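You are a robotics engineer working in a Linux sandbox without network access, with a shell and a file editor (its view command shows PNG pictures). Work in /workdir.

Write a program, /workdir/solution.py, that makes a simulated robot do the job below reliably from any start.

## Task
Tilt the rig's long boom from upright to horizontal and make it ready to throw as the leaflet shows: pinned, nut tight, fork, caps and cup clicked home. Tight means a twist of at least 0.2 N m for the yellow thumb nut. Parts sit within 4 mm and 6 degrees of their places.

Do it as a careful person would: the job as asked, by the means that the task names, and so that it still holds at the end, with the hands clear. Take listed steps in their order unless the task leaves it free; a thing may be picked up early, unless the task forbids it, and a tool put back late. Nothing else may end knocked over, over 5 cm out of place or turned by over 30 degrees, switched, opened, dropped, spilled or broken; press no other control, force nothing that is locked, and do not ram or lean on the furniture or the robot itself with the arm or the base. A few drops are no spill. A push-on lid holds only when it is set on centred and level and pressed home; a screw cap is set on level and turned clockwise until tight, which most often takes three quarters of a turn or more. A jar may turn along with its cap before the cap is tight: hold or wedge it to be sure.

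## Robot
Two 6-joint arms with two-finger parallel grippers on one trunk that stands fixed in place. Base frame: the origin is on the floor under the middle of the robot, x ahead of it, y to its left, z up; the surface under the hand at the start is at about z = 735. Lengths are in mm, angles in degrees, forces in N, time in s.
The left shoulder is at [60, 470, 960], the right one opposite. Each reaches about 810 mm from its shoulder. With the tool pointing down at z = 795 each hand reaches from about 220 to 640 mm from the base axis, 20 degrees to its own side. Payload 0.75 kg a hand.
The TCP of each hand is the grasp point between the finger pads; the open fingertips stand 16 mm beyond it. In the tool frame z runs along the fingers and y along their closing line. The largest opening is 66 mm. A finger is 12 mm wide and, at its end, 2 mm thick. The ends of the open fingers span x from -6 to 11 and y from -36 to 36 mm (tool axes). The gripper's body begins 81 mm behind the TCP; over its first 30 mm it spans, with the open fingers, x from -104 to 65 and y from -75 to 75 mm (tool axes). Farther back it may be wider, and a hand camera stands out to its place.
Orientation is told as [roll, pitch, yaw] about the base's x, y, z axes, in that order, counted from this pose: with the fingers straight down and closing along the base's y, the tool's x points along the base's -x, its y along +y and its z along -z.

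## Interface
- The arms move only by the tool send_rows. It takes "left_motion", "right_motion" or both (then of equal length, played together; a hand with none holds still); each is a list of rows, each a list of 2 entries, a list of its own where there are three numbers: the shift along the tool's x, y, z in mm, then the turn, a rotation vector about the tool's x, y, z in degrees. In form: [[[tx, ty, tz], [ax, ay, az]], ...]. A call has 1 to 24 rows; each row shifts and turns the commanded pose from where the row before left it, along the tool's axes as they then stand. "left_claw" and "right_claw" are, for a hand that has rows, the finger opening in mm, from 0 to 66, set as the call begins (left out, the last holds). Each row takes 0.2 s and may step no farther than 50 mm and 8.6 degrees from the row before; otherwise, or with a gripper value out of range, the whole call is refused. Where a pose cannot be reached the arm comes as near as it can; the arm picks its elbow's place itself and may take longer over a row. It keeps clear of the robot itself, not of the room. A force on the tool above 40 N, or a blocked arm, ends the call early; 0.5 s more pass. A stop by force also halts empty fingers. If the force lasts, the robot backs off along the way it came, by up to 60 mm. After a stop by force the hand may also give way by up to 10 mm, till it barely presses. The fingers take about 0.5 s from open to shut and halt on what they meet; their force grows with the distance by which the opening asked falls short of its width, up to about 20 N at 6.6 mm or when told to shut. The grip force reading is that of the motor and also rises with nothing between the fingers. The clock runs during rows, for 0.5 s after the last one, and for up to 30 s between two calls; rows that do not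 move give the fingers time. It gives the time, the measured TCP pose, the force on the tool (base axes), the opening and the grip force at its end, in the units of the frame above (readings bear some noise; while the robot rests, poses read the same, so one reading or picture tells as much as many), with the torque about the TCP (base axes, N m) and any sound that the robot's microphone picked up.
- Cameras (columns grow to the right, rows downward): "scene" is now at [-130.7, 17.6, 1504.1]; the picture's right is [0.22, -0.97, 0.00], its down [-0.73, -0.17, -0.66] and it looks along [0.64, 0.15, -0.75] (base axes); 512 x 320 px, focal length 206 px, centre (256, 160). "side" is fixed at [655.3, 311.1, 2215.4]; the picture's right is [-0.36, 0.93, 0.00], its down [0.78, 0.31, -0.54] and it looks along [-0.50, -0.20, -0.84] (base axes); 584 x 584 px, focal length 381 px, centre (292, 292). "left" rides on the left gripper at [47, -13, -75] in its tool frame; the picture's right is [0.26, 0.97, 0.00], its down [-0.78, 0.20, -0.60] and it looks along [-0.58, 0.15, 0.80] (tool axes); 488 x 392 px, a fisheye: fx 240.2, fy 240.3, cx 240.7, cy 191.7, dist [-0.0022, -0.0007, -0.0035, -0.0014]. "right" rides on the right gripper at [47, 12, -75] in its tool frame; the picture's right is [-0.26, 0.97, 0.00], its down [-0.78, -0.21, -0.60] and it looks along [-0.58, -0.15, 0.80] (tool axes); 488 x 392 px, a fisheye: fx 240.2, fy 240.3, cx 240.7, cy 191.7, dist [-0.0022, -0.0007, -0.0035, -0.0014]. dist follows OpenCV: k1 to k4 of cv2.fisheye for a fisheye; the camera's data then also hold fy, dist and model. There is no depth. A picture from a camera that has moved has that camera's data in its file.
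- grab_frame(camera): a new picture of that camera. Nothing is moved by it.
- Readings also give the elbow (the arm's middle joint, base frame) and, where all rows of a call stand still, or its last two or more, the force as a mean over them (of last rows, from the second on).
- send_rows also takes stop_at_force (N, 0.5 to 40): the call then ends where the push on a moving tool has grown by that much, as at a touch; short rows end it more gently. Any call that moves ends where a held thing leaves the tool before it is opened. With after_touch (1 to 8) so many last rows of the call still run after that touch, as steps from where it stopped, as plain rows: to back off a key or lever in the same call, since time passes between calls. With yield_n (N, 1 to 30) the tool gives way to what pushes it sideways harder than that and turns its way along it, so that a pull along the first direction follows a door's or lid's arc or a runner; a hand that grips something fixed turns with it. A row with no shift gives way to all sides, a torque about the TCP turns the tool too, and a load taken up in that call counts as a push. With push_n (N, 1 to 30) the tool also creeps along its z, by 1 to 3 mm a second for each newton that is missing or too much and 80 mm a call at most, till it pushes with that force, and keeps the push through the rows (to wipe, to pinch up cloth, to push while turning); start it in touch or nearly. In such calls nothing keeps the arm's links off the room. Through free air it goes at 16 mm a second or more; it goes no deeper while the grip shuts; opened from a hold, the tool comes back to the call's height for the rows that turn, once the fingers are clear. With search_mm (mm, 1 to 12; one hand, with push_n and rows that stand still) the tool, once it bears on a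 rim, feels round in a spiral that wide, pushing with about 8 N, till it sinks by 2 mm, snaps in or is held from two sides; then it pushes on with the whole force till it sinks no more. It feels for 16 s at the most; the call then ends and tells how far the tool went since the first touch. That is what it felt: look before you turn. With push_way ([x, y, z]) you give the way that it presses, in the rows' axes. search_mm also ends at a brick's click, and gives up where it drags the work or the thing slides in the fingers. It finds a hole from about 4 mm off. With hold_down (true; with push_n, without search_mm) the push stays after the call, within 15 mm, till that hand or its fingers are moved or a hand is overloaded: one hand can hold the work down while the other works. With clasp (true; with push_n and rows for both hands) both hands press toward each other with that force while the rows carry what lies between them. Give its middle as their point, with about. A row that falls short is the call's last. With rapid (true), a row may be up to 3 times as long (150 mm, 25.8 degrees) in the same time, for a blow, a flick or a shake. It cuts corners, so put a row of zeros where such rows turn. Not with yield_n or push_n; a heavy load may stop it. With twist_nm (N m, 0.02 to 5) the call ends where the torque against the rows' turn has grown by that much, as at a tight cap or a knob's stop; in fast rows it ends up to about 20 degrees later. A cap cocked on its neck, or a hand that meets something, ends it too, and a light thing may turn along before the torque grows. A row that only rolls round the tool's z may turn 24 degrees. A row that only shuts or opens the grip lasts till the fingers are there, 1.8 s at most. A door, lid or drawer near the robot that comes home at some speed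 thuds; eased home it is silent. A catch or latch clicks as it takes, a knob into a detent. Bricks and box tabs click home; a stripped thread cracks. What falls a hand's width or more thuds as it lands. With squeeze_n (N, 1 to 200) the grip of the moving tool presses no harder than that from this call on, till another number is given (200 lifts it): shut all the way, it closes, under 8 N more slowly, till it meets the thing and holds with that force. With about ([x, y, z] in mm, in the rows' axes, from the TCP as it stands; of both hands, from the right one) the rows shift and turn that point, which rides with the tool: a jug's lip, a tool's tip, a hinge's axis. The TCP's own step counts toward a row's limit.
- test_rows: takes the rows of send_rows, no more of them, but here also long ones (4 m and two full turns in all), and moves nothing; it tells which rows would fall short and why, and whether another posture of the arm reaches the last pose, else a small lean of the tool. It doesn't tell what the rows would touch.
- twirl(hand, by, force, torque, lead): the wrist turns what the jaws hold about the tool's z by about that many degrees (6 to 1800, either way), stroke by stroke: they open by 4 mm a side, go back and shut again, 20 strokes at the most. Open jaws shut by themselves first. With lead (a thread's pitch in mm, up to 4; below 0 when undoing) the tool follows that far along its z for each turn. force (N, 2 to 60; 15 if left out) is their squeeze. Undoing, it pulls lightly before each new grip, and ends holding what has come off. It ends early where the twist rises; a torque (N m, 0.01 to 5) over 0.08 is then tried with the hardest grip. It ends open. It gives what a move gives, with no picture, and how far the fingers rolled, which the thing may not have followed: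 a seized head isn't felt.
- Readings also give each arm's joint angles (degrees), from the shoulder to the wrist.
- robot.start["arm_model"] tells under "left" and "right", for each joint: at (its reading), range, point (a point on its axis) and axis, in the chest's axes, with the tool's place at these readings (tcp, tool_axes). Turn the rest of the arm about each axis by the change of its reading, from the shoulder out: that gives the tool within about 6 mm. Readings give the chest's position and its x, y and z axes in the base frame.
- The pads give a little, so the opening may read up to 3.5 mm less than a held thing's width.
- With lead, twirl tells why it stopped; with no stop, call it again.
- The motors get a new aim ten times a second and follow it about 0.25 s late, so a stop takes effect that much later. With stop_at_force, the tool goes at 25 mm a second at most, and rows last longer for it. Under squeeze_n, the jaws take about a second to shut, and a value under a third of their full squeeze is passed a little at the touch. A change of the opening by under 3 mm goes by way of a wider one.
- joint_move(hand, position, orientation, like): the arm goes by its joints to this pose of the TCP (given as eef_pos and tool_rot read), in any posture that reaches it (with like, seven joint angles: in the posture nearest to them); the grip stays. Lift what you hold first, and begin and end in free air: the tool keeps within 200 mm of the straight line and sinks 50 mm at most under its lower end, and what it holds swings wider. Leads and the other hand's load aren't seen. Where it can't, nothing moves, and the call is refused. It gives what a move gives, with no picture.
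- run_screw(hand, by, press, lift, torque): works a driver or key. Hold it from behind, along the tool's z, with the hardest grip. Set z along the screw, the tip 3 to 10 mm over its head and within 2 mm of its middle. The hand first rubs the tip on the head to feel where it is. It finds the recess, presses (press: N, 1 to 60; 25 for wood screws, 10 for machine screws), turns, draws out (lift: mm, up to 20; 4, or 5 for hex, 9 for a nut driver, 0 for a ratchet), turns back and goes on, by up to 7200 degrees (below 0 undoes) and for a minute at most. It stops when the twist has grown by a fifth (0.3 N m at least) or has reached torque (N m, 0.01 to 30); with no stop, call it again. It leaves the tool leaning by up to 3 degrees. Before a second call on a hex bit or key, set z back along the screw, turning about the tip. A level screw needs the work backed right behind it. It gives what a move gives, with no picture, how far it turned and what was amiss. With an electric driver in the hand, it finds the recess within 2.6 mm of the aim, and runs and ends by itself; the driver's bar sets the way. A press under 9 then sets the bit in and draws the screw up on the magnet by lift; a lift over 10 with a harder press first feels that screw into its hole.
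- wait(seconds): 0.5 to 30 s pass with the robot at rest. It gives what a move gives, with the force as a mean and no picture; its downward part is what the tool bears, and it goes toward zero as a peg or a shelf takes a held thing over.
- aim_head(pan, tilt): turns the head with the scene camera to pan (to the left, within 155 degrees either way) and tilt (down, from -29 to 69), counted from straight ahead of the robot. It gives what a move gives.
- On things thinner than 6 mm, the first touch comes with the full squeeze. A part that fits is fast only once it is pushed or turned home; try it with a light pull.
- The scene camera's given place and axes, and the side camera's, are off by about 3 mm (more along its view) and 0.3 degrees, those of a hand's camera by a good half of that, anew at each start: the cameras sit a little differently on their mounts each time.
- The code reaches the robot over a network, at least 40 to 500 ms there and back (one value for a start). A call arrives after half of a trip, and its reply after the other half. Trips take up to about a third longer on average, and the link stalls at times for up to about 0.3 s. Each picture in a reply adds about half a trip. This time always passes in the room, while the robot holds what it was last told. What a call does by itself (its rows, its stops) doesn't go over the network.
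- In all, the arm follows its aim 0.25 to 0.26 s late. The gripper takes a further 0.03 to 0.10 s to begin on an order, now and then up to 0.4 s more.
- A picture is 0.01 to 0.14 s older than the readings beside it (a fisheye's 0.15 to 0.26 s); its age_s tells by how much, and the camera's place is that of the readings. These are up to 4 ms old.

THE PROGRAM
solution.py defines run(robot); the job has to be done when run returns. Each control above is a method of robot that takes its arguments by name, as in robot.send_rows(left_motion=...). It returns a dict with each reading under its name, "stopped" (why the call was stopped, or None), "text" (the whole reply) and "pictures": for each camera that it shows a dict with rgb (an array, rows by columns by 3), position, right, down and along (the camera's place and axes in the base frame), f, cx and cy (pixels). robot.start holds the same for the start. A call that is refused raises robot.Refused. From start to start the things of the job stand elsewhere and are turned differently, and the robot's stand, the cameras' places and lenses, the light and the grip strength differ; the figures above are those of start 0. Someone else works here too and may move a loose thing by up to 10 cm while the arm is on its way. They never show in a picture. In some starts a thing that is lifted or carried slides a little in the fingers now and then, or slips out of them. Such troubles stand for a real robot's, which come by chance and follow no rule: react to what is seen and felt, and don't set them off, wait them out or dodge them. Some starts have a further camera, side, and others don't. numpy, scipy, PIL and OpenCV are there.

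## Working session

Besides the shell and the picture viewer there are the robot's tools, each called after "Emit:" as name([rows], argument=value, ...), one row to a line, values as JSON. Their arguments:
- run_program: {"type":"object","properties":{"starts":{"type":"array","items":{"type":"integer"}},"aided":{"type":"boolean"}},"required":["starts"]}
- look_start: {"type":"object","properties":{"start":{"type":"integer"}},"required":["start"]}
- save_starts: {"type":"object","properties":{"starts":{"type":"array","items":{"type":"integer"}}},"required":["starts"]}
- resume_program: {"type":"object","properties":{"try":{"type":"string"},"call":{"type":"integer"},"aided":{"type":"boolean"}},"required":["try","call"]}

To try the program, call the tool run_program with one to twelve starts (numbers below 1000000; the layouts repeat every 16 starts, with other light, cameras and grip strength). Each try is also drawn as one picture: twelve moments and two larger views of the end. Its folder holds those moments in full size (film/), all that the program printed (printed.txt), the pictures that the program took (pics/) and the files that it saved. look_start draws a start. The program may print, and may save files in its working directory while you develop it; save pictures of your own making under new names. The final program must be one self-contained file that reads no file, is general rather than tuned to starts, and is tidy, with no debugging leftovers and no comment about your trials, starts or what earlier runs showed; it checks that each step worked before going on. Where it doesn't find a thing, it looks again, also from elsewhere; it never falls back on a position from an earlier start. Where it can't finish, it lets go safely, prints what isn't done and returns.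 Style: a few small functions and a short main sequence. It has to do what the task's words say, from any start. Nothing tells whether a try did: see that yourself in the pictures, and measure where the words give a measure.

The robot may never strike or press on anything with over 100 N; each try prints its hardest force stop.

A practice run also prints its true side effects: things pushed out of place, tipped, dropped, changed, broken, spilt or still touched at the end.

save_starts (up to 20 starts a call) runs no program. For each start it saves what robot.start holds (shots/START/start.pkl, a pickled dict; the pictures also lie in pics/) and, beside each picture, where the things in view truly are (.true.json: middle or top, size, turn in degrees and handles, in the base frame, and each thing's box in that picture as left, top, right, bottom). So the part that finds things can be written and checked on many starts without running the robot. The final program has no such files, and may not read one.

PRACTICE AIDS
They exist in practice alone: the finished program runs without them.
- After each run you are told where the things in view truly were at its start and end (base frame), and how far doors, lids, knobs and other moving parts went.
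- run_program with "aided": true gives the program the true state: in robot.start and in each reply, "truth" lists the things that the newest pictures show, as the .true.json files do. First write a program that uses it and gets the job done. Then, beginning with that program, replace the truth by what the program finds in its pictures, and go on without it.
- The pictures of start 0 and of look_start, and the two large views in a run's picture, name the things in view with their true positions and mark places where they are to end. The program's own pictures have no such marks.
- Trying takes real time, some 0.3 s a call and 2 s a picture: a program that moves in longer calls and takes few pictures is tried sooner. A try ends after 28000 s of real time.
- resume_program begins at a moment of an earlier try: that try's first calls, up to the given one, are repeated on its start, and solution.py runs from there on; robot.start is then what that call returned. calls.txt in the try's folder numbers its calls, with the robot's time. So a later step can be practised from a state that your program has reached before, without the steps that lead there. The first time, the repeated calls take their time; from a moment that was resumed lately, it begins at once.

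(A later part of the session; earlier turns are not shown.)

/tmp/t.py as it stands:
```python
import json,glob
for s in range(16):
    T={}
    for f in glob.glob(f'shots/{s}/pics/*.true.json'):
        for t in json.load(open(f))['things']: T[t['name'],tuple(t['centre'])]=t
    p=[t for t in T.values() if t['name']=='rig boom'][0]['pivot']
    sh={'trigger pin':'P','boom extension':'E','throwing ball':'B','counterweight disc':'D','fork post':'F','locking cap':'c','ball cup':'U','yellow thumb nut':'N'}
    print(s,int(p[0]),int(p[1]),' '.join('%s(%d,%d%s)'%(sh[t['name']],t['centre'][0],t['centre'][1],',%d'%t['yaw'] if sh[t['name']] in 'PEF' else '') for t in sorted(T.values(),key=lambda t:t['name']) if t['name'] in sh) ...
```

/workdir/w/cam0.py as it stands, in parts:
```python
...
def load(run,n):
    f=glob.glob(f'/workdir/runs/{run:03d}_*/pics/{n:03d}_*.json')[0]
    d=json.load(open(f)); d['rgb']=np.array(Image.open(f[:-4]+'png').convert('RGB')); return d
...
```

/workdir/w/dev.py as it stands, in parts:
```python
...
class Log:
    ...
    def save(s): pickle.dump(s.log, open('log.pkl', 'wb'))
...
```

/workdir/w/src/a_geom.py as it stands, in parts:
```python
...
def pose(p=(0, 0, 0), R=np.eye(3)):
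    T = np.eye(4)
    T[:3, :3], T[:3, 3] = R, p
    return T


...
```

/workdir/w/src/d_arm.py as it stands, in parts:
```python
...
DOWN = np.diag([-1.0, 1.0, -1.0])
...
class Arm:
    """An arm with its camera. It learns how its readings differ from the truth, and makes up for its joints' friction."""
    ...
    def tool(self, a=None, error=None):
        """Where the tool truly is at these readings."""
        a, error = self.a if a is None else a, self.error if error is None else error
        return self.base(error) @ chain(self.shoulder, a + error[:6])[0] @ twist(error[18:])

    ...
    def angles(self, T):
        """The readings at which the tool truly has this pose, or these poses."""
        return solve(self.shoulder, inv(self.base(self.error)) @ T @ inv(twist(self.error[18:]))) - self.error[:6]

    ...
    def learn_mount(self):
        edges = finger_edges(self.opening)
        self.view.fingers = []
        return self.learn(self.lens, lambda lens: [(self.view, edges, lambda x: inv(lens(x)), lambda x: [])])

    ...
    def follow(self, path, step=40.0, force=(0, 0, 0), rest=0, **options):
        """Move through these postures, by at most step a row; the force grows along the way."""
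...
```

```bash
cd /workdir; cat w/src/e_world.py; cat w/dev.py w/v.py w/mod1.py; cat solution.py
```

```text
from d_arm import *


# ---------------------------------------------------------------- what stands on the table

class World:
    """The rig, its surroundings and the parts, as far as they have been found."""

    def __init__(self):
        self.rig, self.boom, self.holder = Thing("rig", rig_shape()), Thing("boom", boom_shape()), Thing("holder", holder_shape())
        stand = Thing("stand", Shape().box((120, 185), (-700, 700), (760, 835), drawn=False), SAME)
        self.parts = kit()
        self.things = [self.rig, self.boom, self.holder, stand] + self.parts
        self.tilt, self.zone, self.bare = 55.0, None, None

    def set_boom(self, tilt):
        self.tilt, self.boom.pose = tilt, self.boom_at(tilt)

    def boom_at(self, tilt):
        return self.rig.pose @ shift(z=100) @ turn(X * -tilt)

    def known(self, but=()):
        return [thing for thing in self.things if thing.pose is not None and thing not in but]

    def gap(self, shape, T, but=(), enough=25.0):
        """How far a shape at pose T is from the table and the things on it."""
        least, middle = min(enough, (shape.points @ T[2, :3]).min() + T[2, 3] - TABLE), carry(T, shape.middle)
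        for thing in self.known(but):
            if np.linalg.norm(thing.middle() - middle) < shape.size + thing.shape.size + least:
                least = min(least, apart(shape, thing.shape, inv(T) @ thing.pose, max(least, 0)))
        return least

    def room(self, arm, a, opening, but=(), enough=25.0):
        """How far the arm at this posture, with what it holds, is from everything else."""
        T, joints = arm.tool(a), chain(arm.shoulder, a)[1]
        least = self.gap(hand_shape(arm.sign, round(opening)), T, but, enough)
        if arm.held and arm.held not in but:
            least = self.gap(arm.held.shape, T @ arm.in_hand, but, least)
        fore = np.linspace(joints[2], joints[3], 10)
        tall = [thing.shape.gap(carry(inv(thing.pose), fore)).min() - 38 for thing in self.known() if thing.shape.size > 100]
        return min([least] + tall)

    def ground(self, point):
        """The height of what bears a thing at this place."""
        on = [thing.shape.gap(carry(inv(thing.pose), [[*point[:2], TABLE + 4]]))[0] < 0
              for thing in (self.rig, self.holder) if thing.pose is not None]
        return TABLE + 8 * any(on)

    def in_zone(self, points, margin=0.0):
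        """Which points lie over the working part of the table."""
        return (points[..., :2] @ self.zone[:, :2].T + self.zone[:, 2]).max(axis=-1) < -margin


def apart(a, b, T, enough):
    """The distance between shape a and shape b at pose T in a's frame."""
    least = enough
    for shape, points in ((a, carry(T, b.points)), (b, carry(inv(T), a.points))):
        near = points[np.all((points > shape.low - enough) & (points < shape.high + enough), axis=1)]
        if len(near):
            least = min(least, shape.gap(near).min())
    return least


def clear(world, arm, path, opening, margin):
    """Whether the arm keeps this margin along a path; near its ends, what the ends leave."""
    ends = [min(margin, world.room(arm, a, opening) - 2) for a in (path[0], path[-1])]
    stations = []
    for a, b in zip(path, path[1:]):
        stations += list(np.linspace(a, b, int(np.abs(b - a) @ [9, 9, 7, 3, 4, 2] / 16) + 2)[1:])
    for k in np.random.default_rng(0).permutation(len(stations)):
        need = min(margin, ends[0] + 2 * k, ends[1] + 2 * (len(stations) - 1 - k))
        if world.room(arm, stations[k], opening, enough=need + 1) < need:
            return False
    return True


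def route(world, arm, goal, opening):
    """Postures that lead to the goal through free air."""
    rng, start = np.random.default_rng(1), arm.a
    raised = [[a] + [arm.angles(moved(arm.tool(a), d)) for d in (Z * 50, Z * 110, Z * 180, (-70, 0, 50), (-110, 0, 130))] for a in (start, goal)]
    paths = [[start, a, b, goal] for a in raised[0] for b in raised[1]]
    for _ in range(150):
        a, b = (ends[rng.integers(6)] for ends in raised)
        paths.append([start, a, a + (b - a) * rng.random(6) + rng.normal(size=6) * [12, 14, 14, 15, 15, 15] - [0, 15, 0, 0, 0, 0], b, goal])
    paths = [np.array(path) for path in paths if np.all(np.isfinite(strain(np.array([a for a in path if a is not start]))))]
    paths.sort(key=lambda path: np.sum(np.linalg.norm(np.diff(path, axis=0) * [2, 2, 2, 1, 1, 0.7], axis=1)))
    for margin, path in itertools.product((24, 12), paths):
        path = path[np.r_[True, np.abs(np.diff(path, axis=0)).max(axis=1) > 0]]
        if len(path) > 1 and clear(world, arm, path, opening, margin):
            return path[1:]
    raise Trouble(f"no free way for the {arm.side} arm")
import numpy as np, cv2, os, sys, time, pickle
from scipy.spatial.transform import Rotation as Rot
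np.set_printoptions(precision=1, suppress=True, linewidth=160)
R0 = np.diag([-1., 1., -1.])
def rpy(r, p, y): return Rot.from_euler('xyz', [r, p, y], degrees=True).as_matrix() @ R0
def torpy(R): return Rot.from_matrix(R @ R0.T).as_euler('xyz', degrees=True)
def rv(v): return Rot.from_rotvec(v, degrees=True).as_matrix()
def aim(az, tilt, spin=0):
    "tool leaning by tilt toward azimuth az, spun about its own z"
    return rpy(0, -tilt, az) @ rv([0, 0, spin])
class Log:
    def __init__(s, robot):
        s.robot = robot; s.start = robot.start; s.log = [('start', {}, robot.start)]; s.last = robot.start
        s.Refused = robot.Refused
    def __getattr__(s, n):
        f = getattr(s.robot, n)
        def g(**k):
            t=time.time(); r = f(**k); r['wall']=time.time()-t
            if 't' in r: s.last = r
            else: r['state'] = {a: b for a, b in s.last.items() if a != 'pictures'}
            s.log.append((n, k, r)); return r
        return g
    def save(s): pickle.dump(s.log, open('log.pkl', 'wb'))
class Hand:
    def __init__(s, robot, side):
        s.robot, s.side = robot, side
        s.take(robot.start); s.cp, s.cR = s.p.copy(), s.R.copy()
    def take(s, r):
        s.r = r
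        s.p = np.array(r[s.side + '_eef_pos']); s.R = rpy(*r[s.side + '_tool_rot'])
    def rows(s, p, R, step=40, ang=7.5):
        d = np.array(p, float) - s.cp
        rv = Rot.from_matrix(s.cR.T @ R).as_rotvec(degrees=True)
        n = int(max(1, np.ceil(np.linalg.norm(d) / step), np.ceil(np.linalg.norm(rv) / ang)))
        dR = Rot.from_rotvec(rv / n, degrees=True).as_matrix()
        out = []; C = s.cR
        for i in range(n):
            out.append([(C.T @ d / n).tolist(), (rv / n).tolist()]); C = C @ dR
        return out
    def go(s, p, R=None, claw=None, step=40, still=0, **kw):
        R = s.cR if R is None else R
        rows = s.rows(p, R, step) + [[[0,0,0],[0,0,0]]]*still
        for i in range(0, len(rows), 24):
            a = {s.side + '_motion': rows[i:i + 24]}
            if claw is not None: a[s.side + '_claw'] = claw
            r = s.robot.send_rows(**a, **kw)
        s.cp, s.cR = np.array(p, float), R
        s.take(r)
        extra=[l for l in r['text'].split('\n') if not l.startswith(('t:','left_','right_','chest','head','left joints','right joints'))]
        print(s.side, 'go', s.cp, torpy(R), '->', s.p-s.cp, Rot.from_matrix(s.R@R.T).as_rotvec(degrees=True), 'F', r[s.side + '_wrist_force'], 'o', r[s.side+'_opening'], r['stopped'], 't', r['t'], 'w%.1f'%r.get('wall',0), extra)
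        if np.linalg.norm(s.p - s.cp) > 20 or r['stopped']: s.cp, s.cR = s.p.copy(), s.R.copy()
        return r
    def view(s, target, R, dist, pix=(0, -25), **kw):
        "put the target at this distance and at these angles in the picture"
        sg = -1 if s.side == 'left' else 1
        c = np.array([47, 12.5 * sg, -75.]); al = np.array([-.58, -.15 * sg, .8]); dn = np.array([-.78, -.205 * sg, -.6]); rt = np.cross(dn, al)
        d = al + np.tan(np.radians(pix[0])) * rt + np.tan(np.radians(pix[1])) * dn; d /= np.linalg.norm(d)
        s.go(np.array(target) - R @ (c + d * dist), R, still=2, **kw)
        return s.robot.grab_frame(camera=s.side)
import sys,glob
from PIL import Image, ImageDraw
run=glob.glob(f'/workdir/runs/{int(sys.argv[1]):03d}_*')[0]; cols=int(sys.argv[2]); sc=float(sys.argv[3])
ims=[]
for n in sys.argv[4:]:
    crop=None
    if ':' in n: n,c=n.split(':'); crop=tuple(map(int,c.split(',')))
    f=glob.glob(f'{run}/pics/{int(n):03d}_*.png')[0]
    im=Image.open(f).convert('RGB')
    if 'left' in f or 'right' in f: im=im.rotate(180)
    if crop: im=im.crop(crop)
    im=im.resize((int(im.width*sc),int(im.height*sc)),Image.LANCZOS)
    ImageDraw.Draw(im).text((2,2),f.split('/')[-1],fill=(255,0,0)); ims.append(im)
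w=max(i.width for i in ims);h=max(i.height for i in ims)
M=Image.new('RGB',(w*cols,h*((len(ims)+cols-1)//cols)))
for k,i in enumerate(ims): M.paste(i,((k%cols)*w,(k//cols)*h))
M.save('/tmp/m.png')
import sys; sys.path.insert(0,'/workdir/w/src')
from c_vision import *
RP=dict(px=40,py0=-183,py1=73,pb=.5,hx=34,hy=50,hr=2.4,scx=30,sc0=65,sc1=-175,scr=3.6,scz=9.3,sy=-100,sa=16,sb=12,sz=22,sbv=1,ha=8,hb=5,
 u0=13,u1=21,uw=7,ut=117,ub=.8,uh=20,uhr=2.6,b0=21,b1=29,by0=48,bz0=15,by1=6,bz1=72,bw=6,
 bx=7,bh=7,be0=75,be1=-190,bb=.8,bhr=2.6,bhy=0,s0=-150,s1=-180,sr=3,sh=26,ry=65,rr=4,rh=62,fr=12,fh=10)
def rig(p):
    s=Shape().box((-p['px'],p['px']),(p['py0'],p['py1']),(0,8),p['pb'],corner=2)
    s.holes([(x*p['hx'],p['hy']-10*k,8) for x in (-1,1) for k in range(22)],Z,p['hr'])
    for x in (-1,1):
        for y in (p['sc0'],p['sc1']): s.rod((x*p['scx'],y,8),(x*p['scx'],y,p['scz']),p['scr'],(None,.5))
    s.box((-p['sa'],p['sa']),(p['sy']-p['sb'],p['sy']+p['sb']),(7,p['sz']),p['sbv'])
    for g in (-1,1):
        s.line((g*p['ha'],p['sy']-p['hb']+1,p['sz']),(g*p['ha'],p['sy']+p['hb']-1,p['sz']),Z,-g*X,mark=1)
        s.line((-p['ha']+1,p['sy']+g*p['hb'],p['sz']),(p['ha']-1,p['sy']+g*p['hb'],p['sz']),Z,-g*Y,mark=1)
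    for g in (-1,1):
        s.box((g*p['u0'],g*p['u1']),(-p['uw'],p['uw']),(7,p['ut']),p['ub'],corner=5)
        s.holes([(g*p['u1'],0,p['uh']+10*k) for k in range(10)],g*X,p['uhr'])
        for h in (-1,1):
            a,b=np.array([0,h*p['by0'],p['bz0']]),np.array([0,h*p['by1'],p['bz1']])
            T=moved(between(Z,b-a),a)
            s.box((g*p['b0'],g*p['b1']),(-p['bw'],p['bw']),(-5,np.linalg.norm(b-a)+5),.8,T,corner=5)
        s.box((g*13,g*21),(-55,55),(8,21),drawn=False)
    s.rod((-13,0,100),(13,0,100),10,drawn=False)
    return s
def boom(p):
    s=Shape().box((-p['bx'],p['bx']),(p['be1'],p['be0']),(-p['bh'],p['bh']),p['bb'],corner=3)
    for g in (-1,1): s.holes([(g*p['bx'],p['bhy']+10*k,0) for k in range(-18,8)],g*X,p['bhr'])
    for y in (p['s0'],p['s1']): s.rod((0,y,p['bh']),(0,y,p['sh']),p['sr'],(None,.5))
    s.rod((0,p['ry'],p['bh']),(0,p['ry'],p['fh']),p['fr'],(0,0))
    s.rod((0,p['ry'],p['fh']),(0,p['ry'],p['rh']),p['rr'],(None,.3))
    return s
def finger(g):
    s=Shape()
    s.hull([(x,g*y,z) for x,y,z in [(10,0,15),(0,0,15),(10,2,15),(0,2,15),(19,5,-38),(19,24,-38),(-25,7,-56),(-25,24,-56),(19,7,-56),(19,24,-56)]])
    s.hull([(x,g*y,z) for x,z in [(18,-37),(25,-43),(28,-50),(27,-58),(22,-64),(22,-81),(-22,-81),(-22,-56)] for y in (6.5,24.5)])
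    return s
FING=[finger(1),finger(-1)]
def draw(view,items,scale=3,crop=None,gamma=.8):
    im=(255*(np.clip(view.rgb,0,255)/255)**gamma).astype(np.uint8); im=cv2.resize(im,None,fx=scale,fy=scale,interpolation=cv2.INTER_CUBIC)
    P=[]
    for sh,T,bl in items:
        t=Trace(view,sh,T,bl,0)
        for u,k in zip(t.pixels,t.kind): cv2.circle(im,tuple(np.round(((u+.5)*scale-.5)*8).astype(int)),8,[(0,255,255),(0,255,0),(255,255,0)][int(k)],-1,cv2.LINE_AA,3)
        P.append(t.pixels)
    if crop is not None and sum(map(len,P)):
        P=np.vstack(P);lo=np.maximum((P.min(0)-crop)*scale,0).astype(int);hi=((P.max(0)+crop)*scale).astype(int); im=im[lo[1]:hi[1],lo[0]:hi[0]]
    return im[::-1,::-1] if view.dist is not None else im
def tile(ims,cols,out='/tmp/m.png'):
    from PIL import Image
    h=max(i.shape[0] for i in ims);w=max(i.shape[1] for i in ims);M=np.zeros((h*((len(ims)+cols-1)//cols),w*cols,3),np.uint8)
    for k,i in enumerate(ims): M[(k//cols)*h:(k//cols)*h+i.shape[0],(k%cols)*w:(k%cols)*w+i.shape[1]]=i
    Image.fromarray(M).save(out)
import pickle,glob,time
from dev import rpy
def toolpose(r,side): return pose(r[side+'_eef_pos'],rpy(*r[side+'_tool_rot']))
def mkview(pic,state,side):
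    v=View(pic); v.side=side; v.state=state; v.tool=toolpose(state,side); v.read=v.pose.copy(); B=inv(v.pose)@v.tool
    o=state[side+'_opening']; v.fingers=[(FING[0],B@shift(y=o/2),2.5),(FING[1],B@shift(y=-o/2),2.5)]
    return v
def views(run):
    L=pickle.load(open(glob.glob(f'/workdir/runs/{run:03d}_*/log.pkl')[0],'rb')); out=[]
    for n,k,r in L:
        for c,p in r.get('pictures',{}).items():
            if c in('left','right'): out.append(mkview(p,r.get('state',r),c))
    return out
def locate(v,RIG,BOOM,Tr,ang=55,limit=7):
    Tb=Tr@shift(z=100)@turn([-ang,0,0])
    C=inv(v.pose)
    tr=[Trace(v,RIG,C@Tr,[(BOOM,C@Tb,1)],0),Trace(v,BOOM,C@Tb,[(RIG,C@Tr,1)],0)]
    if sum(t.weight.sum() for t in tr)<20: return None
    best=None
    for s in swings(v,tr,[C@Tr,C@Tb],limit):
        cam=lambda x:inv(v.pose@twist(x))
        terms=[(v,RIG,lambda x:cam(x)@Tr,lambda x:[(BOOM,cam(x)@Tb,1)]),(v,BOOM,lambda x:cam(x)@Tb,lambda x:[(RIG,cam(x)@Tr,1)])]
        r=fit(terms,[10,10,10,4,4,4],np.r_[0,0,0,s],(8,5,3,2))
        if best is None or r[2]*r[3]>best[2]*best[3]: best=r
    v.pose=v.pose@twist(best[0]); v.Tr,v.Tb=Tr,Tb
    return best
import sys; sys.path.insert(0,'/workdir/w')
from k1 import *
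def rowsto(h,As):
    out=[]
    for a in As:
        p,R=h.k.fk(a)[:2]; out.append([(h.cR.T@(p-h.cp)).tolist(),Rot.from_matrix(h.cR.T@R).as_rotvec(degrees=True).tolist()]); h.cp,h.cR=p,R
    return out
def run(robot):
    robot=Log(robot); rng=np.random.default_rng(1)
    L = H2(robot, 'left'); R = H2(robot, 'right')
    L.jm([250,330,1000],aim(-40,0)); R.jm([260,-60,900],aim(0,0))
    L.vw([260,-60,1010],aim(-90,65),300,(0,0))
    R.jm([260,-60,900],aim(90,0)); robot.grab_frame(camera='left')
    R.jm([260,-60,900],aim(180,0)); robot.grab_frame(camera='left')
    R.jm([260,-60,900],aim(135,0)); robot.grab_frame(camera='left')
    data=[]
    for pl,Rl,pr,Rr in (([420,250,900],aim(-30,0),[480,-150,900],aim(0,40)),([250,300,880],aim(-60,10),[350,-330,860],aim(40,0))):
        L.jm(pl,Rl);R.jm(pr,Rr)
        a0={h:h.k.ik(h.cp,h.cR,h.k.read(h.r)) for h in (L,R)};cur={h:a0[h].copy() for h in (L,R)}
        for i in range(45):
            if i%5==4:
                r=robot.wait(seconds=[.5,3,8][i//5%3]);data.append(({h.side:[cur[h]] for h in (L,R)},r));continue
            n=rng.choice([1,1,2,4]);still=rng.choice([0,0,1,3]);k={};cm={}
            for h in (L,R):
                nxt=a0[h]+np.clip(cur[h]-a0[h]+rng.normal(size=6)*[.5,1,.7,.9,.8,.9]*rng.choice([.3,1,1.5]),-2.2,2.2)
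                cm[h.side]=list(np.linspace(cur[h],nxt,n+1)[1:])+[nxt]*still;cur[h]=nxt
                k[h.side+'_motion']=rowsto(h,cm[h.side])
            r=robot.send_rows(**k);data.append((cm,r))
            if r['stopped']: print(r['text'])
        L.take(r);R.take(r)
    pickle.dump(data,open('dyn.pkl','wb'));robot.save();print(r['text'])
```

View /workdir/start0/pics/000_scene.png

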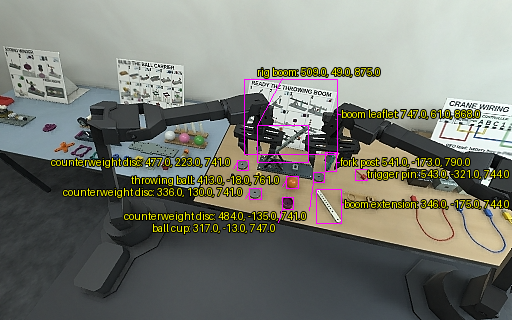

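```bash
cd /workdir; ls /tmp/t.py; python - <<'E'
import json,glob
for s in range(16):
    d={}
    for f in sorted(glob.glob(f'shots/{s}/pics/*.true.json')):
        j=json.load(open(f))
        for t in (j if isinstance(j,list) else j.get('things',j)):
            d[(t['name'],tuple(t.get('middle',t.get('top'))))]=t
    if s==0:
        for t in d.values(): print(t)
    print(s,'; '.join(f"{k[0].split()[-1]} {k[1][0]:.0f},{k[1][1]:.0f},{k[1][2]:.0f}" for k,t in d.items()))
E
ls shots/*/pics | head -40; for r in runs/*; do echo $r $(ls $r/pics | wc -l); done
```

```text
/tmp/t.py
shots/0/pics:
000_left.json
000_left.png
000_left.true.json
000_right.json
000_right.png
000_right.true.json
000_scene.json
000_scene.png
000_scene.true.json
000_side.json
000_side.png
000_side.true.json

shots/1/pics:
000_left.json
000_left.png
000_left.true.json
000_right.json
000_right.png
000_right.true.json
000_scene.json
000_scene.png
000_scene.true.json
000_side.json
000_side.png
000_side.true.json

shots/10/pics:
000_left.json
000_left.png
000_left.true.json
000_right.json
000_right.png
000_right.true.json
000_scene.json
000_scene.png
000_scene.true.json
000_side.json
000_side.png
runs/002_start0 22
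runs/003_start0 50
runs/004_start0 8
runs/005_start4 66
runs/006_start2 16
runs/006_start5 16Traceback (most recent call last):
  File "<stdin>", line 7, in <module>
TypeError: 'NoneType' object is not iterable
```

```bash
cd /workdir; ls runs/003_start0/pics runs/004_start0/pics | head -120; python w/v.py 3 3 1 4 5 6 7 8 9 10 11 12
```

```text
runs/003_start0/pics:
000_left.json
000_left.png
000_right.json
000_right.png
000_scene.json
000_scene.png
000_side.json
000_side.png
006_left.json
006_left.png
008_left.json
008_left.png
011_left.json
011_left.png
013_left.json
013_left.png
017_left.json
017_left.png
019_left.json
019_left.png
021_left.json
021_left.png
024_left.json
024_left.png
026_left.json
026_left.png
028_left.json
028_left.png
030_left.json
030_left.png
033_left.json
033_left.png
036_left.json
036_left.png
041_right.json
041_right.png
044_right.json
044_right.png
046_right.json
046_right.png
048_right.json
048_right.png
052_right.json
052_right.png
054_right.json
054_right.png
056_right.json
056_right.png
059_right.json
059_right.png

runs/004_start0/pics:
000_left.json
000_left.png
000_right.json
000_right.png
000_scene.json
000_scene.png
000_side.json
000_side.pngTraceback (most recent call last):
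  File "/workdir/w/v.py", line 8, in <module>
    f=glob.glob(f'{run}/pics/{int(n):03d}_*.png')[0]
      ~~~~~~~~~~~~~~~~~~~~~~~~~~~~~~~~~~~~~~~~~~~^^^
IndexError: list index out of range
```

View /tmp/m.png

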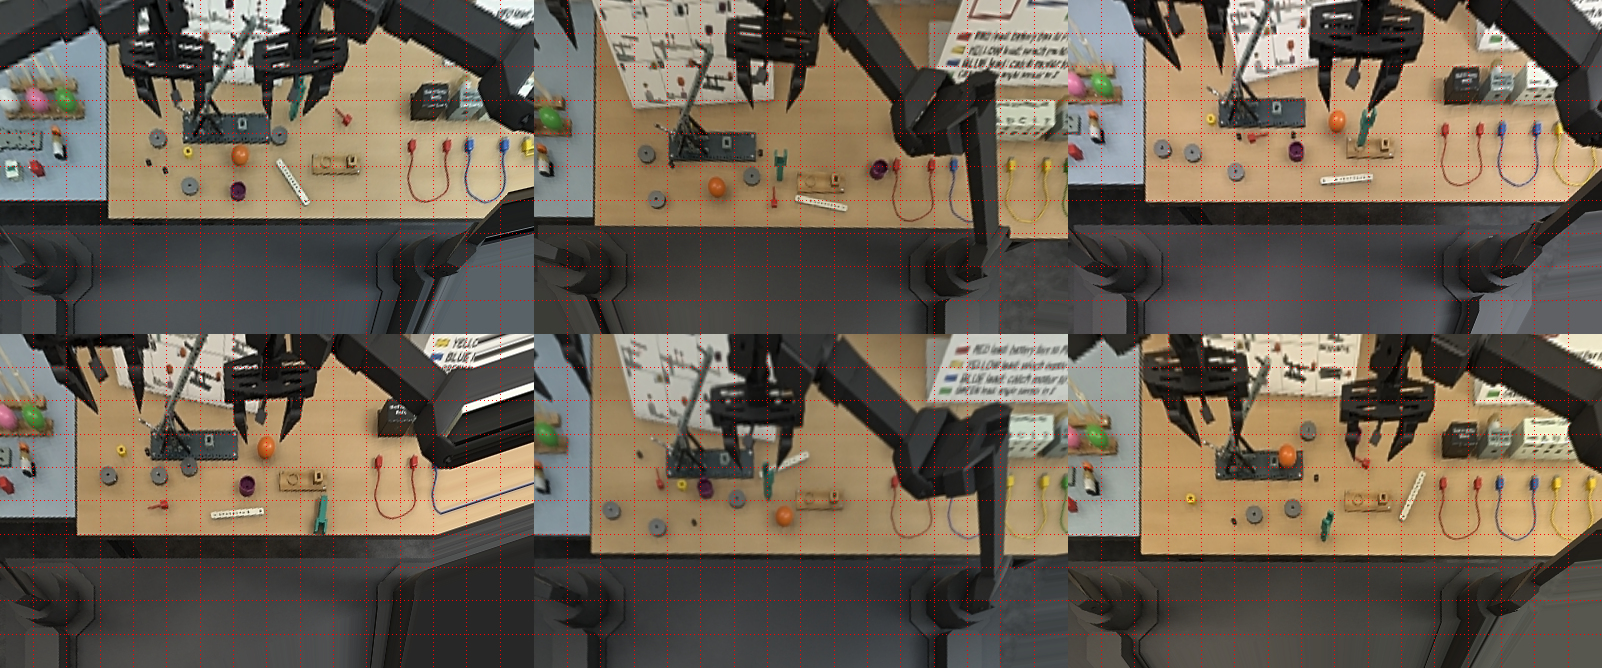

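```bash
cd /workdir; python /tmp/t.py; cp /tmp/t.py w/t.py; cat shots/0/pics/000_scene.true.json | head -c 1500; python w/v.py 3 4 .9 6 8 11 13 17 19 21 24 41 44 46 48
```

```text
0 509 75 U(317,-13) E(346,-175,34) D(484,-135) D(477,223) D(336,130) F(541,-173,99) c(406,251) c(383,203) B(413,-18) P(543,-321,-45) N(434,134)
1 509 75 U(422,164) E(326,-171,-80) D(413,73) D(329,50) D(494,285) F(478,-208,18) c(425,9) c(400,-99) B(316,-439) P(451,-122,5) N(313,277)
2 559 125 U(485,59) E(410,-382,-52) D(459,294) D(603,317) D(465,173) F(518,-79,-67) c(570,-252) B(353,-181) P(395,-105,163) N(356,102)
3 459 225 U(388,-324) E(290,-155,-101) D(369,51) D(298,334) D(433,366) F(363,-31,3) c(402,291) c(440,26) B(324,151) P(308,-15,-88) N(526,233)
4 459 125 U(339,96) E(298,-64,69) D(253,82) D(404,321) D(282,302) F(535,-122,-121) c(266,173) c(402,-25) B(463,-412) P(409,-181,-161) N(366,164)
5 559 175 U(436,17) E(357,-134,-85) D(435,328) D(379,199) D(449,418) F(458,-173,-172) c(486,190) c(490,27) B(514,-102) P(485,131,-164) N(533,272)
6 509 75 U(306,62) E(316,-178,-69) D(326,-23) D(420,152) D(358,311) F(412,6,45) c(323,-290) c(593,296) B(542,-76) P(458,-155,173) N(400,225)
7 509 125 U(556,-354) E(316,-229,-115) D(303,254) D(341,-36) D(367,361) F(542,-118,61) c(439,231) c(278,63) B(561,-186) P(448,-56,-130) N(417,172)
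8 459 125 U(284,72) E(273,-196,-94) D(388,149) D(382,25) D(553,330) F(381,-54,143) c(380,310) c(526,-50) B(408,-225) P(458,-335,71) N(407,360)
9 509 175 U(369,124) E(321,-158,-88) D(364,-30) D(565,347) D(367,199) F(506,-360,101) c(458,158) c(429,-75) B(477,-294) P(473,-96,-19) N(281,319)
10 559 175 U(431,-37) E(354,-8,95) D(466,225) D(466,376) D(492,135) F(349,-259,-59) c(607,-32) c(538,259) B(532,-91) P(375,228,12) N(537,335)
11 509 225 U(428,182) E(503,-49,114) D(402,90) D(316,325) D(366,461) F(408,-1,-57) c(332,217) c(533,379) B(339,-49) P(462,321,-77) N(440,251)
12 509 75 U(539,-206) E(368,-137,-117) D(335,61) D(318,241) D(403,190) F(528,-287,28) c(453,115) c(432,51) B(611,-384) P(444,-22,-5) N(480,256)
13 459 75 U(444,-403) E(256,-227,78) D(412,228) D(259,46) D(324,136) F(441,-317,100) c(388,159) c(524,-174) B(437,-81) P(344,-179,-92) N(497,165)
14 509 175 U(593,-158) E(418,-336,-25) D(610,-25) D(379,21) D(359,135) F(290,-73,57) c(339,195) B(512,36) P(522,-180,-30) N(402,321)
15 509 175 U(466,-125) E(340,-163,-97) D(439,337) D(431,-5) D(416,191) F(549,-323,-90) c(278,112) c(364,92) B(442,91) P(547,-65,-15) N(340,172)
{"time_s": 0.0, "things": [{"name": "trigger pin", "centre": [543.0, -321.0, 744.0], "size": [18.0, 60.0, 18.0], "yaw": -45.0, "tilt": 0, "foot_top_z": [735.0, 753.0], "box": [355, 169, 367, 180]}, {"name": "boom extension", "centre": [346.0, -175.0, 744.0], "size": [157.0, 18.0, 18.0], "yaw": 34.0, "tilt": 0, "foot_top_z": [735.0, 753.0], "box": [316, 189, 341, 223]}, {"name": "throwing ball", "centre": [413.0, -18.0, 761.0], "size": [52.0, 52.0, 52.0], "yaw": -84.0, "tilt": 0, "foot_top_z": [735.0, 787.0], "box": [286, 176, 298, 188]}, {"name": "counterweight disc", "centre": [484.0, -135.0, 741.0], "size": [50.0, 50.0, 12.0], "yaw": 76.0, "tilt": 0,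 "foot_top_z": [735.0, 747.0], "box": [313, 172, 324, 182]}, {"name": "counterweight disc", "centre": [477.0, 223.0, 741.0], "size": [50.0, 50.0, 12.0], "yaw": 48.0, "tilt": 0, "foot_top_z": [735.0, 747.0], "box": [237, 160, 248, 170]}, {"name": "counterweight disc", "centre": [336.0, 130.0, 741.0], "size": [50.0, 50.0, 12.0], "yaw": -116.0, "tilt": 0, "foot_top_z": [735.0, 747.0], "box": [249, 188, 261, 199]}, {"name": "fork post", "centre": [541.0, -173.0, 790.0], "size": [18.0, 32.0, 111.0], "yaw": 99.0, "tilt": 0, "foot_top_z": [735.0, 846.0], "box": [325, 152, 336, 171]}, {"name": "locking cap", "centre": [406.0, 251.0, 742.0], "size": [15.0, 15.0, 14.0], "yaw": -78.0, "tilt": 0, "foot_top_z": [735.0, 749.0]}, {"name": "locking cap", "centre": [383.0, 203.0, 742.0], "size": [15.0, 15.0, 14.0], "yaw": -135.0, "tilt": 0, "foo
```

View /tmp/m.png

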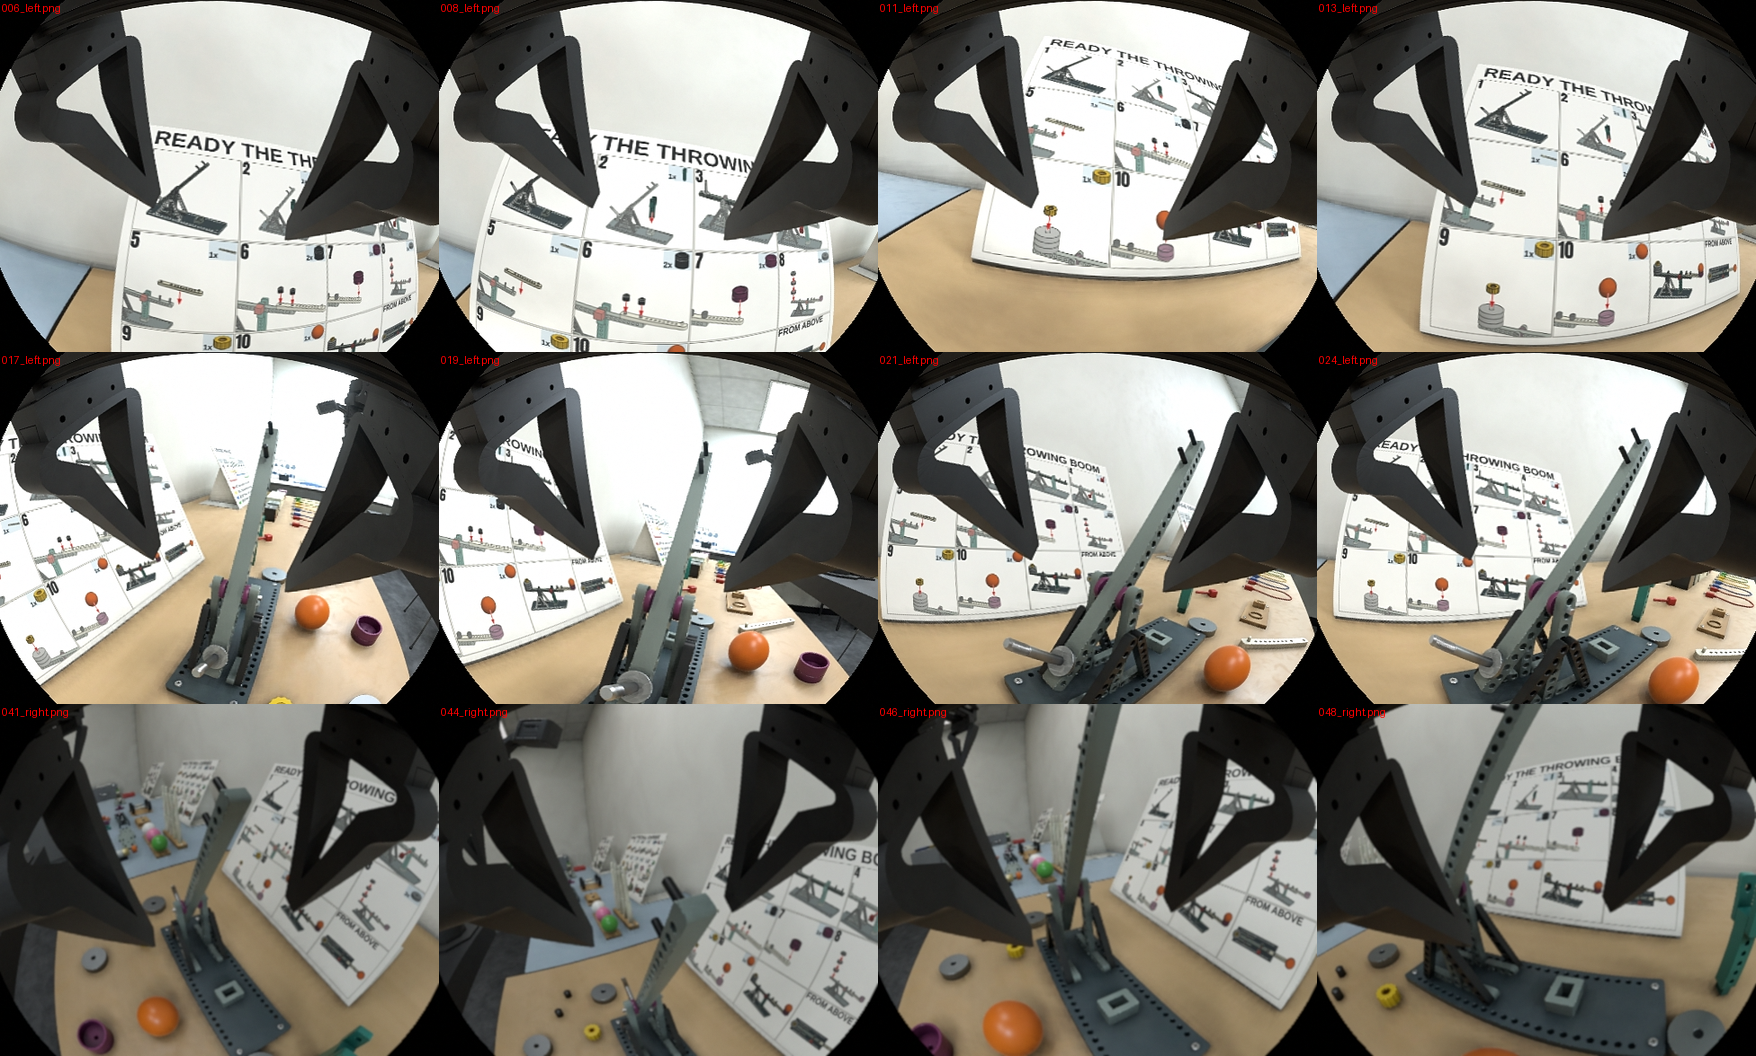

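```bash
cd /workdir; python - <<'E'
import pickle,numpy as np
for s in range(16):
    d=pickle.load(open(f'shots/{s}/start.pkl','rb'))
    print(s,d['left_eef_pos'],d['left_tool_rot'],d['right_eef_pos'],d['right_tool_rot'],d['head pan, tilt'],np.round(d['pictures']['scene']['position']),d['pictures']['scene']['f'],list(d['pictures']))
E
cat > solution.py <<'E'
import sys; sys.path[:0]=['/workdir/w','/workdir/w/src']
from e_world import *
from dev import Log
def run(robot):
    robot=Log(robot)
    for side in ('left','right'):
        arm=Arm(robot,side); print(arm.learn_mount(), arm.a)
        T=arm.tool()
        a=arm.angles(pose((240,T[1,3]-60*arm.sign,1010),T[:3,:3])); b=arm.angles(pose((270,-500*arm.sign,1010),DOWN))
        arm.follow([a,b]); print(b, arm.a-b, arm.reply['t'])
    robot.aim_head(pan=0,tilt=54)
    robot.grab_frame(camera='scene')
    robot.save()
E
```

```text
0 [332.6, 121.5, 994.6] [0.6, 0.5, 0.0] [337.6, -105.0, 995.4] [-0.6, 0.3, 0.0] [13.0, 48.6] [-131.   18. 1504.] 206.3 ['scene', 'right', 'left', 'side']
1 [284.0, 59.8, 1068.0] [0.6, 0.3, 0.0] [366.2, -263.6, 1062.1] [-0.4, 0.4, 0.2] [-18.5, 59.9] [-144.  -21. 1490.] 192.5 ['scene', 'right', 'left', 'side']
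2 [341.1, 95.3, 1017.9] [0.6, 0.5, 0.0] [324.5, -141.0, 1030.8] [-0.6, 0.5, 0.0] [8.2, 60.5] [-142.   10. 1489.] 213.8 ['scene', 'right', 'left', 'side']
3 [406.2, 377.6, 1057.9] [0.2, 0.5, 0.0] [354.8, -0.8, 994.7] [-0.5, 0.2, 0.0] [-7.0, 50.1] [-131.   -9. 1502.] 232.1 ['scene', 'right', 'left', 'side']
4 [328.8, 131.6, 1016.6] [0.6, 0.5, 0.0] [317.6, -156.3, 1036.3] [-0.6, 0.5, 0.1] [4.4, 51.4] [-132.    6. 1500.] 208.6 ['scene', 'right', 'left', 'side']
5 [309.9, 172.1, 1113.1] [0.5, 0.4, -0.1] [278.4, -81.5, 1072.8] [-0.6, 0.2, 0.0] [7.3, 51.7] [-132.   10. 1499.] 219.0 ['scene', 'right', 'left', 'side']
6 [313.0, 166.0, 1046.9] [0.5, 0.5, -0.1] [347.7, -65.4, 994.3] [-0.7, 0.4, 0.1] [2.4, 51.8] [-132.    3. 1500.] 198.7 ['scene', 'right', 'left', 'side']
7 [324.1, 142.2, 995.1] [0.5, 0.4, -0.1] [329.8, -128.6, 1032.6] [-0.5, 0.4, 0.1] [6.7, 52.2] [-132.    9. 1499.] 258.9 ['scene', 'right', 'left', 'side']
8 [277.2, 86.2, 1079.1] [0.6, 0.3, 0.0] [313.6, -164.8, 1101.9] [-0.4, 0.3, 0.1] [-5.1, 49.9] [-130.   -7. 1502.] 225.5 ['scene', 'right', 'left', 'side']
9 [337.7, 106.8, 1026.0] [0.6, 0.5, -0.1] [317.3, -157.1, 1095.3] [-0.4, 0.4, 0.2] [13.4, 44.5] [-128.   19. 1510.] 231.3 ['scene', 'right', 'left', 'side']
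10 [293.9, 198.9, 1106.6] [0.5, 0.3, 0.1] [349.9, -49.8, 993.6] [-0.8, 0.5, 0.2] [18.2, 53.5] [-137.   23. 1498.] 257.7 ['scene', 'right', 'left', 'side']
11 [337.9, 334.4, 1081.7] [0.2, 0.4, 0.0] [288.7, 26.5, 993.5] [-0.7, 0.3, 0.1] [7.7, 61.1] [-142.    9. 1488.] 218.5 ['scene', 'right', 'left', 'side']
12 [323.5, 145.1, 1061.3] [0.4, 0.3, 0.0] [332.5, -121.4, 995.6] [-0.5, 0.4, 0.1] [5.7, 48.4] [-129.    8. 1504.] 237.7 ['scene', 'right', 'left', 'side']
13 [338.8, 101.5, 994.9] [0.6, 0.4, 0.0] [340.6, -243.3, 1092.5] [-0.4, 0.5, 0.1] [-1.1, 63.9] [-1.450e+02 -1.000e+00  1.485e+03] 226.1 ['scene', 'right', 'left', 'side']
14 [319.2, 154.8, 1038.1] [0.6, 0.4, 0.0] [325.0, -140.4, 995.6] [-0.6, 0.4, 0.1] [5.9, 45.0] [-126.    8. 1509.] 216.5 ['scene', 'right', 'left', 'side']
15 [367.8, 199.6, 1042.5] [0.5, 0.5, 0.0] [330.8, -126.4, 1016.3] [-0.6, 0.5, 0.0] [-3.9, 47.6] [-128.   -5. 1505.] 199.9 ['scene', 'right', 'left', 'side']
```

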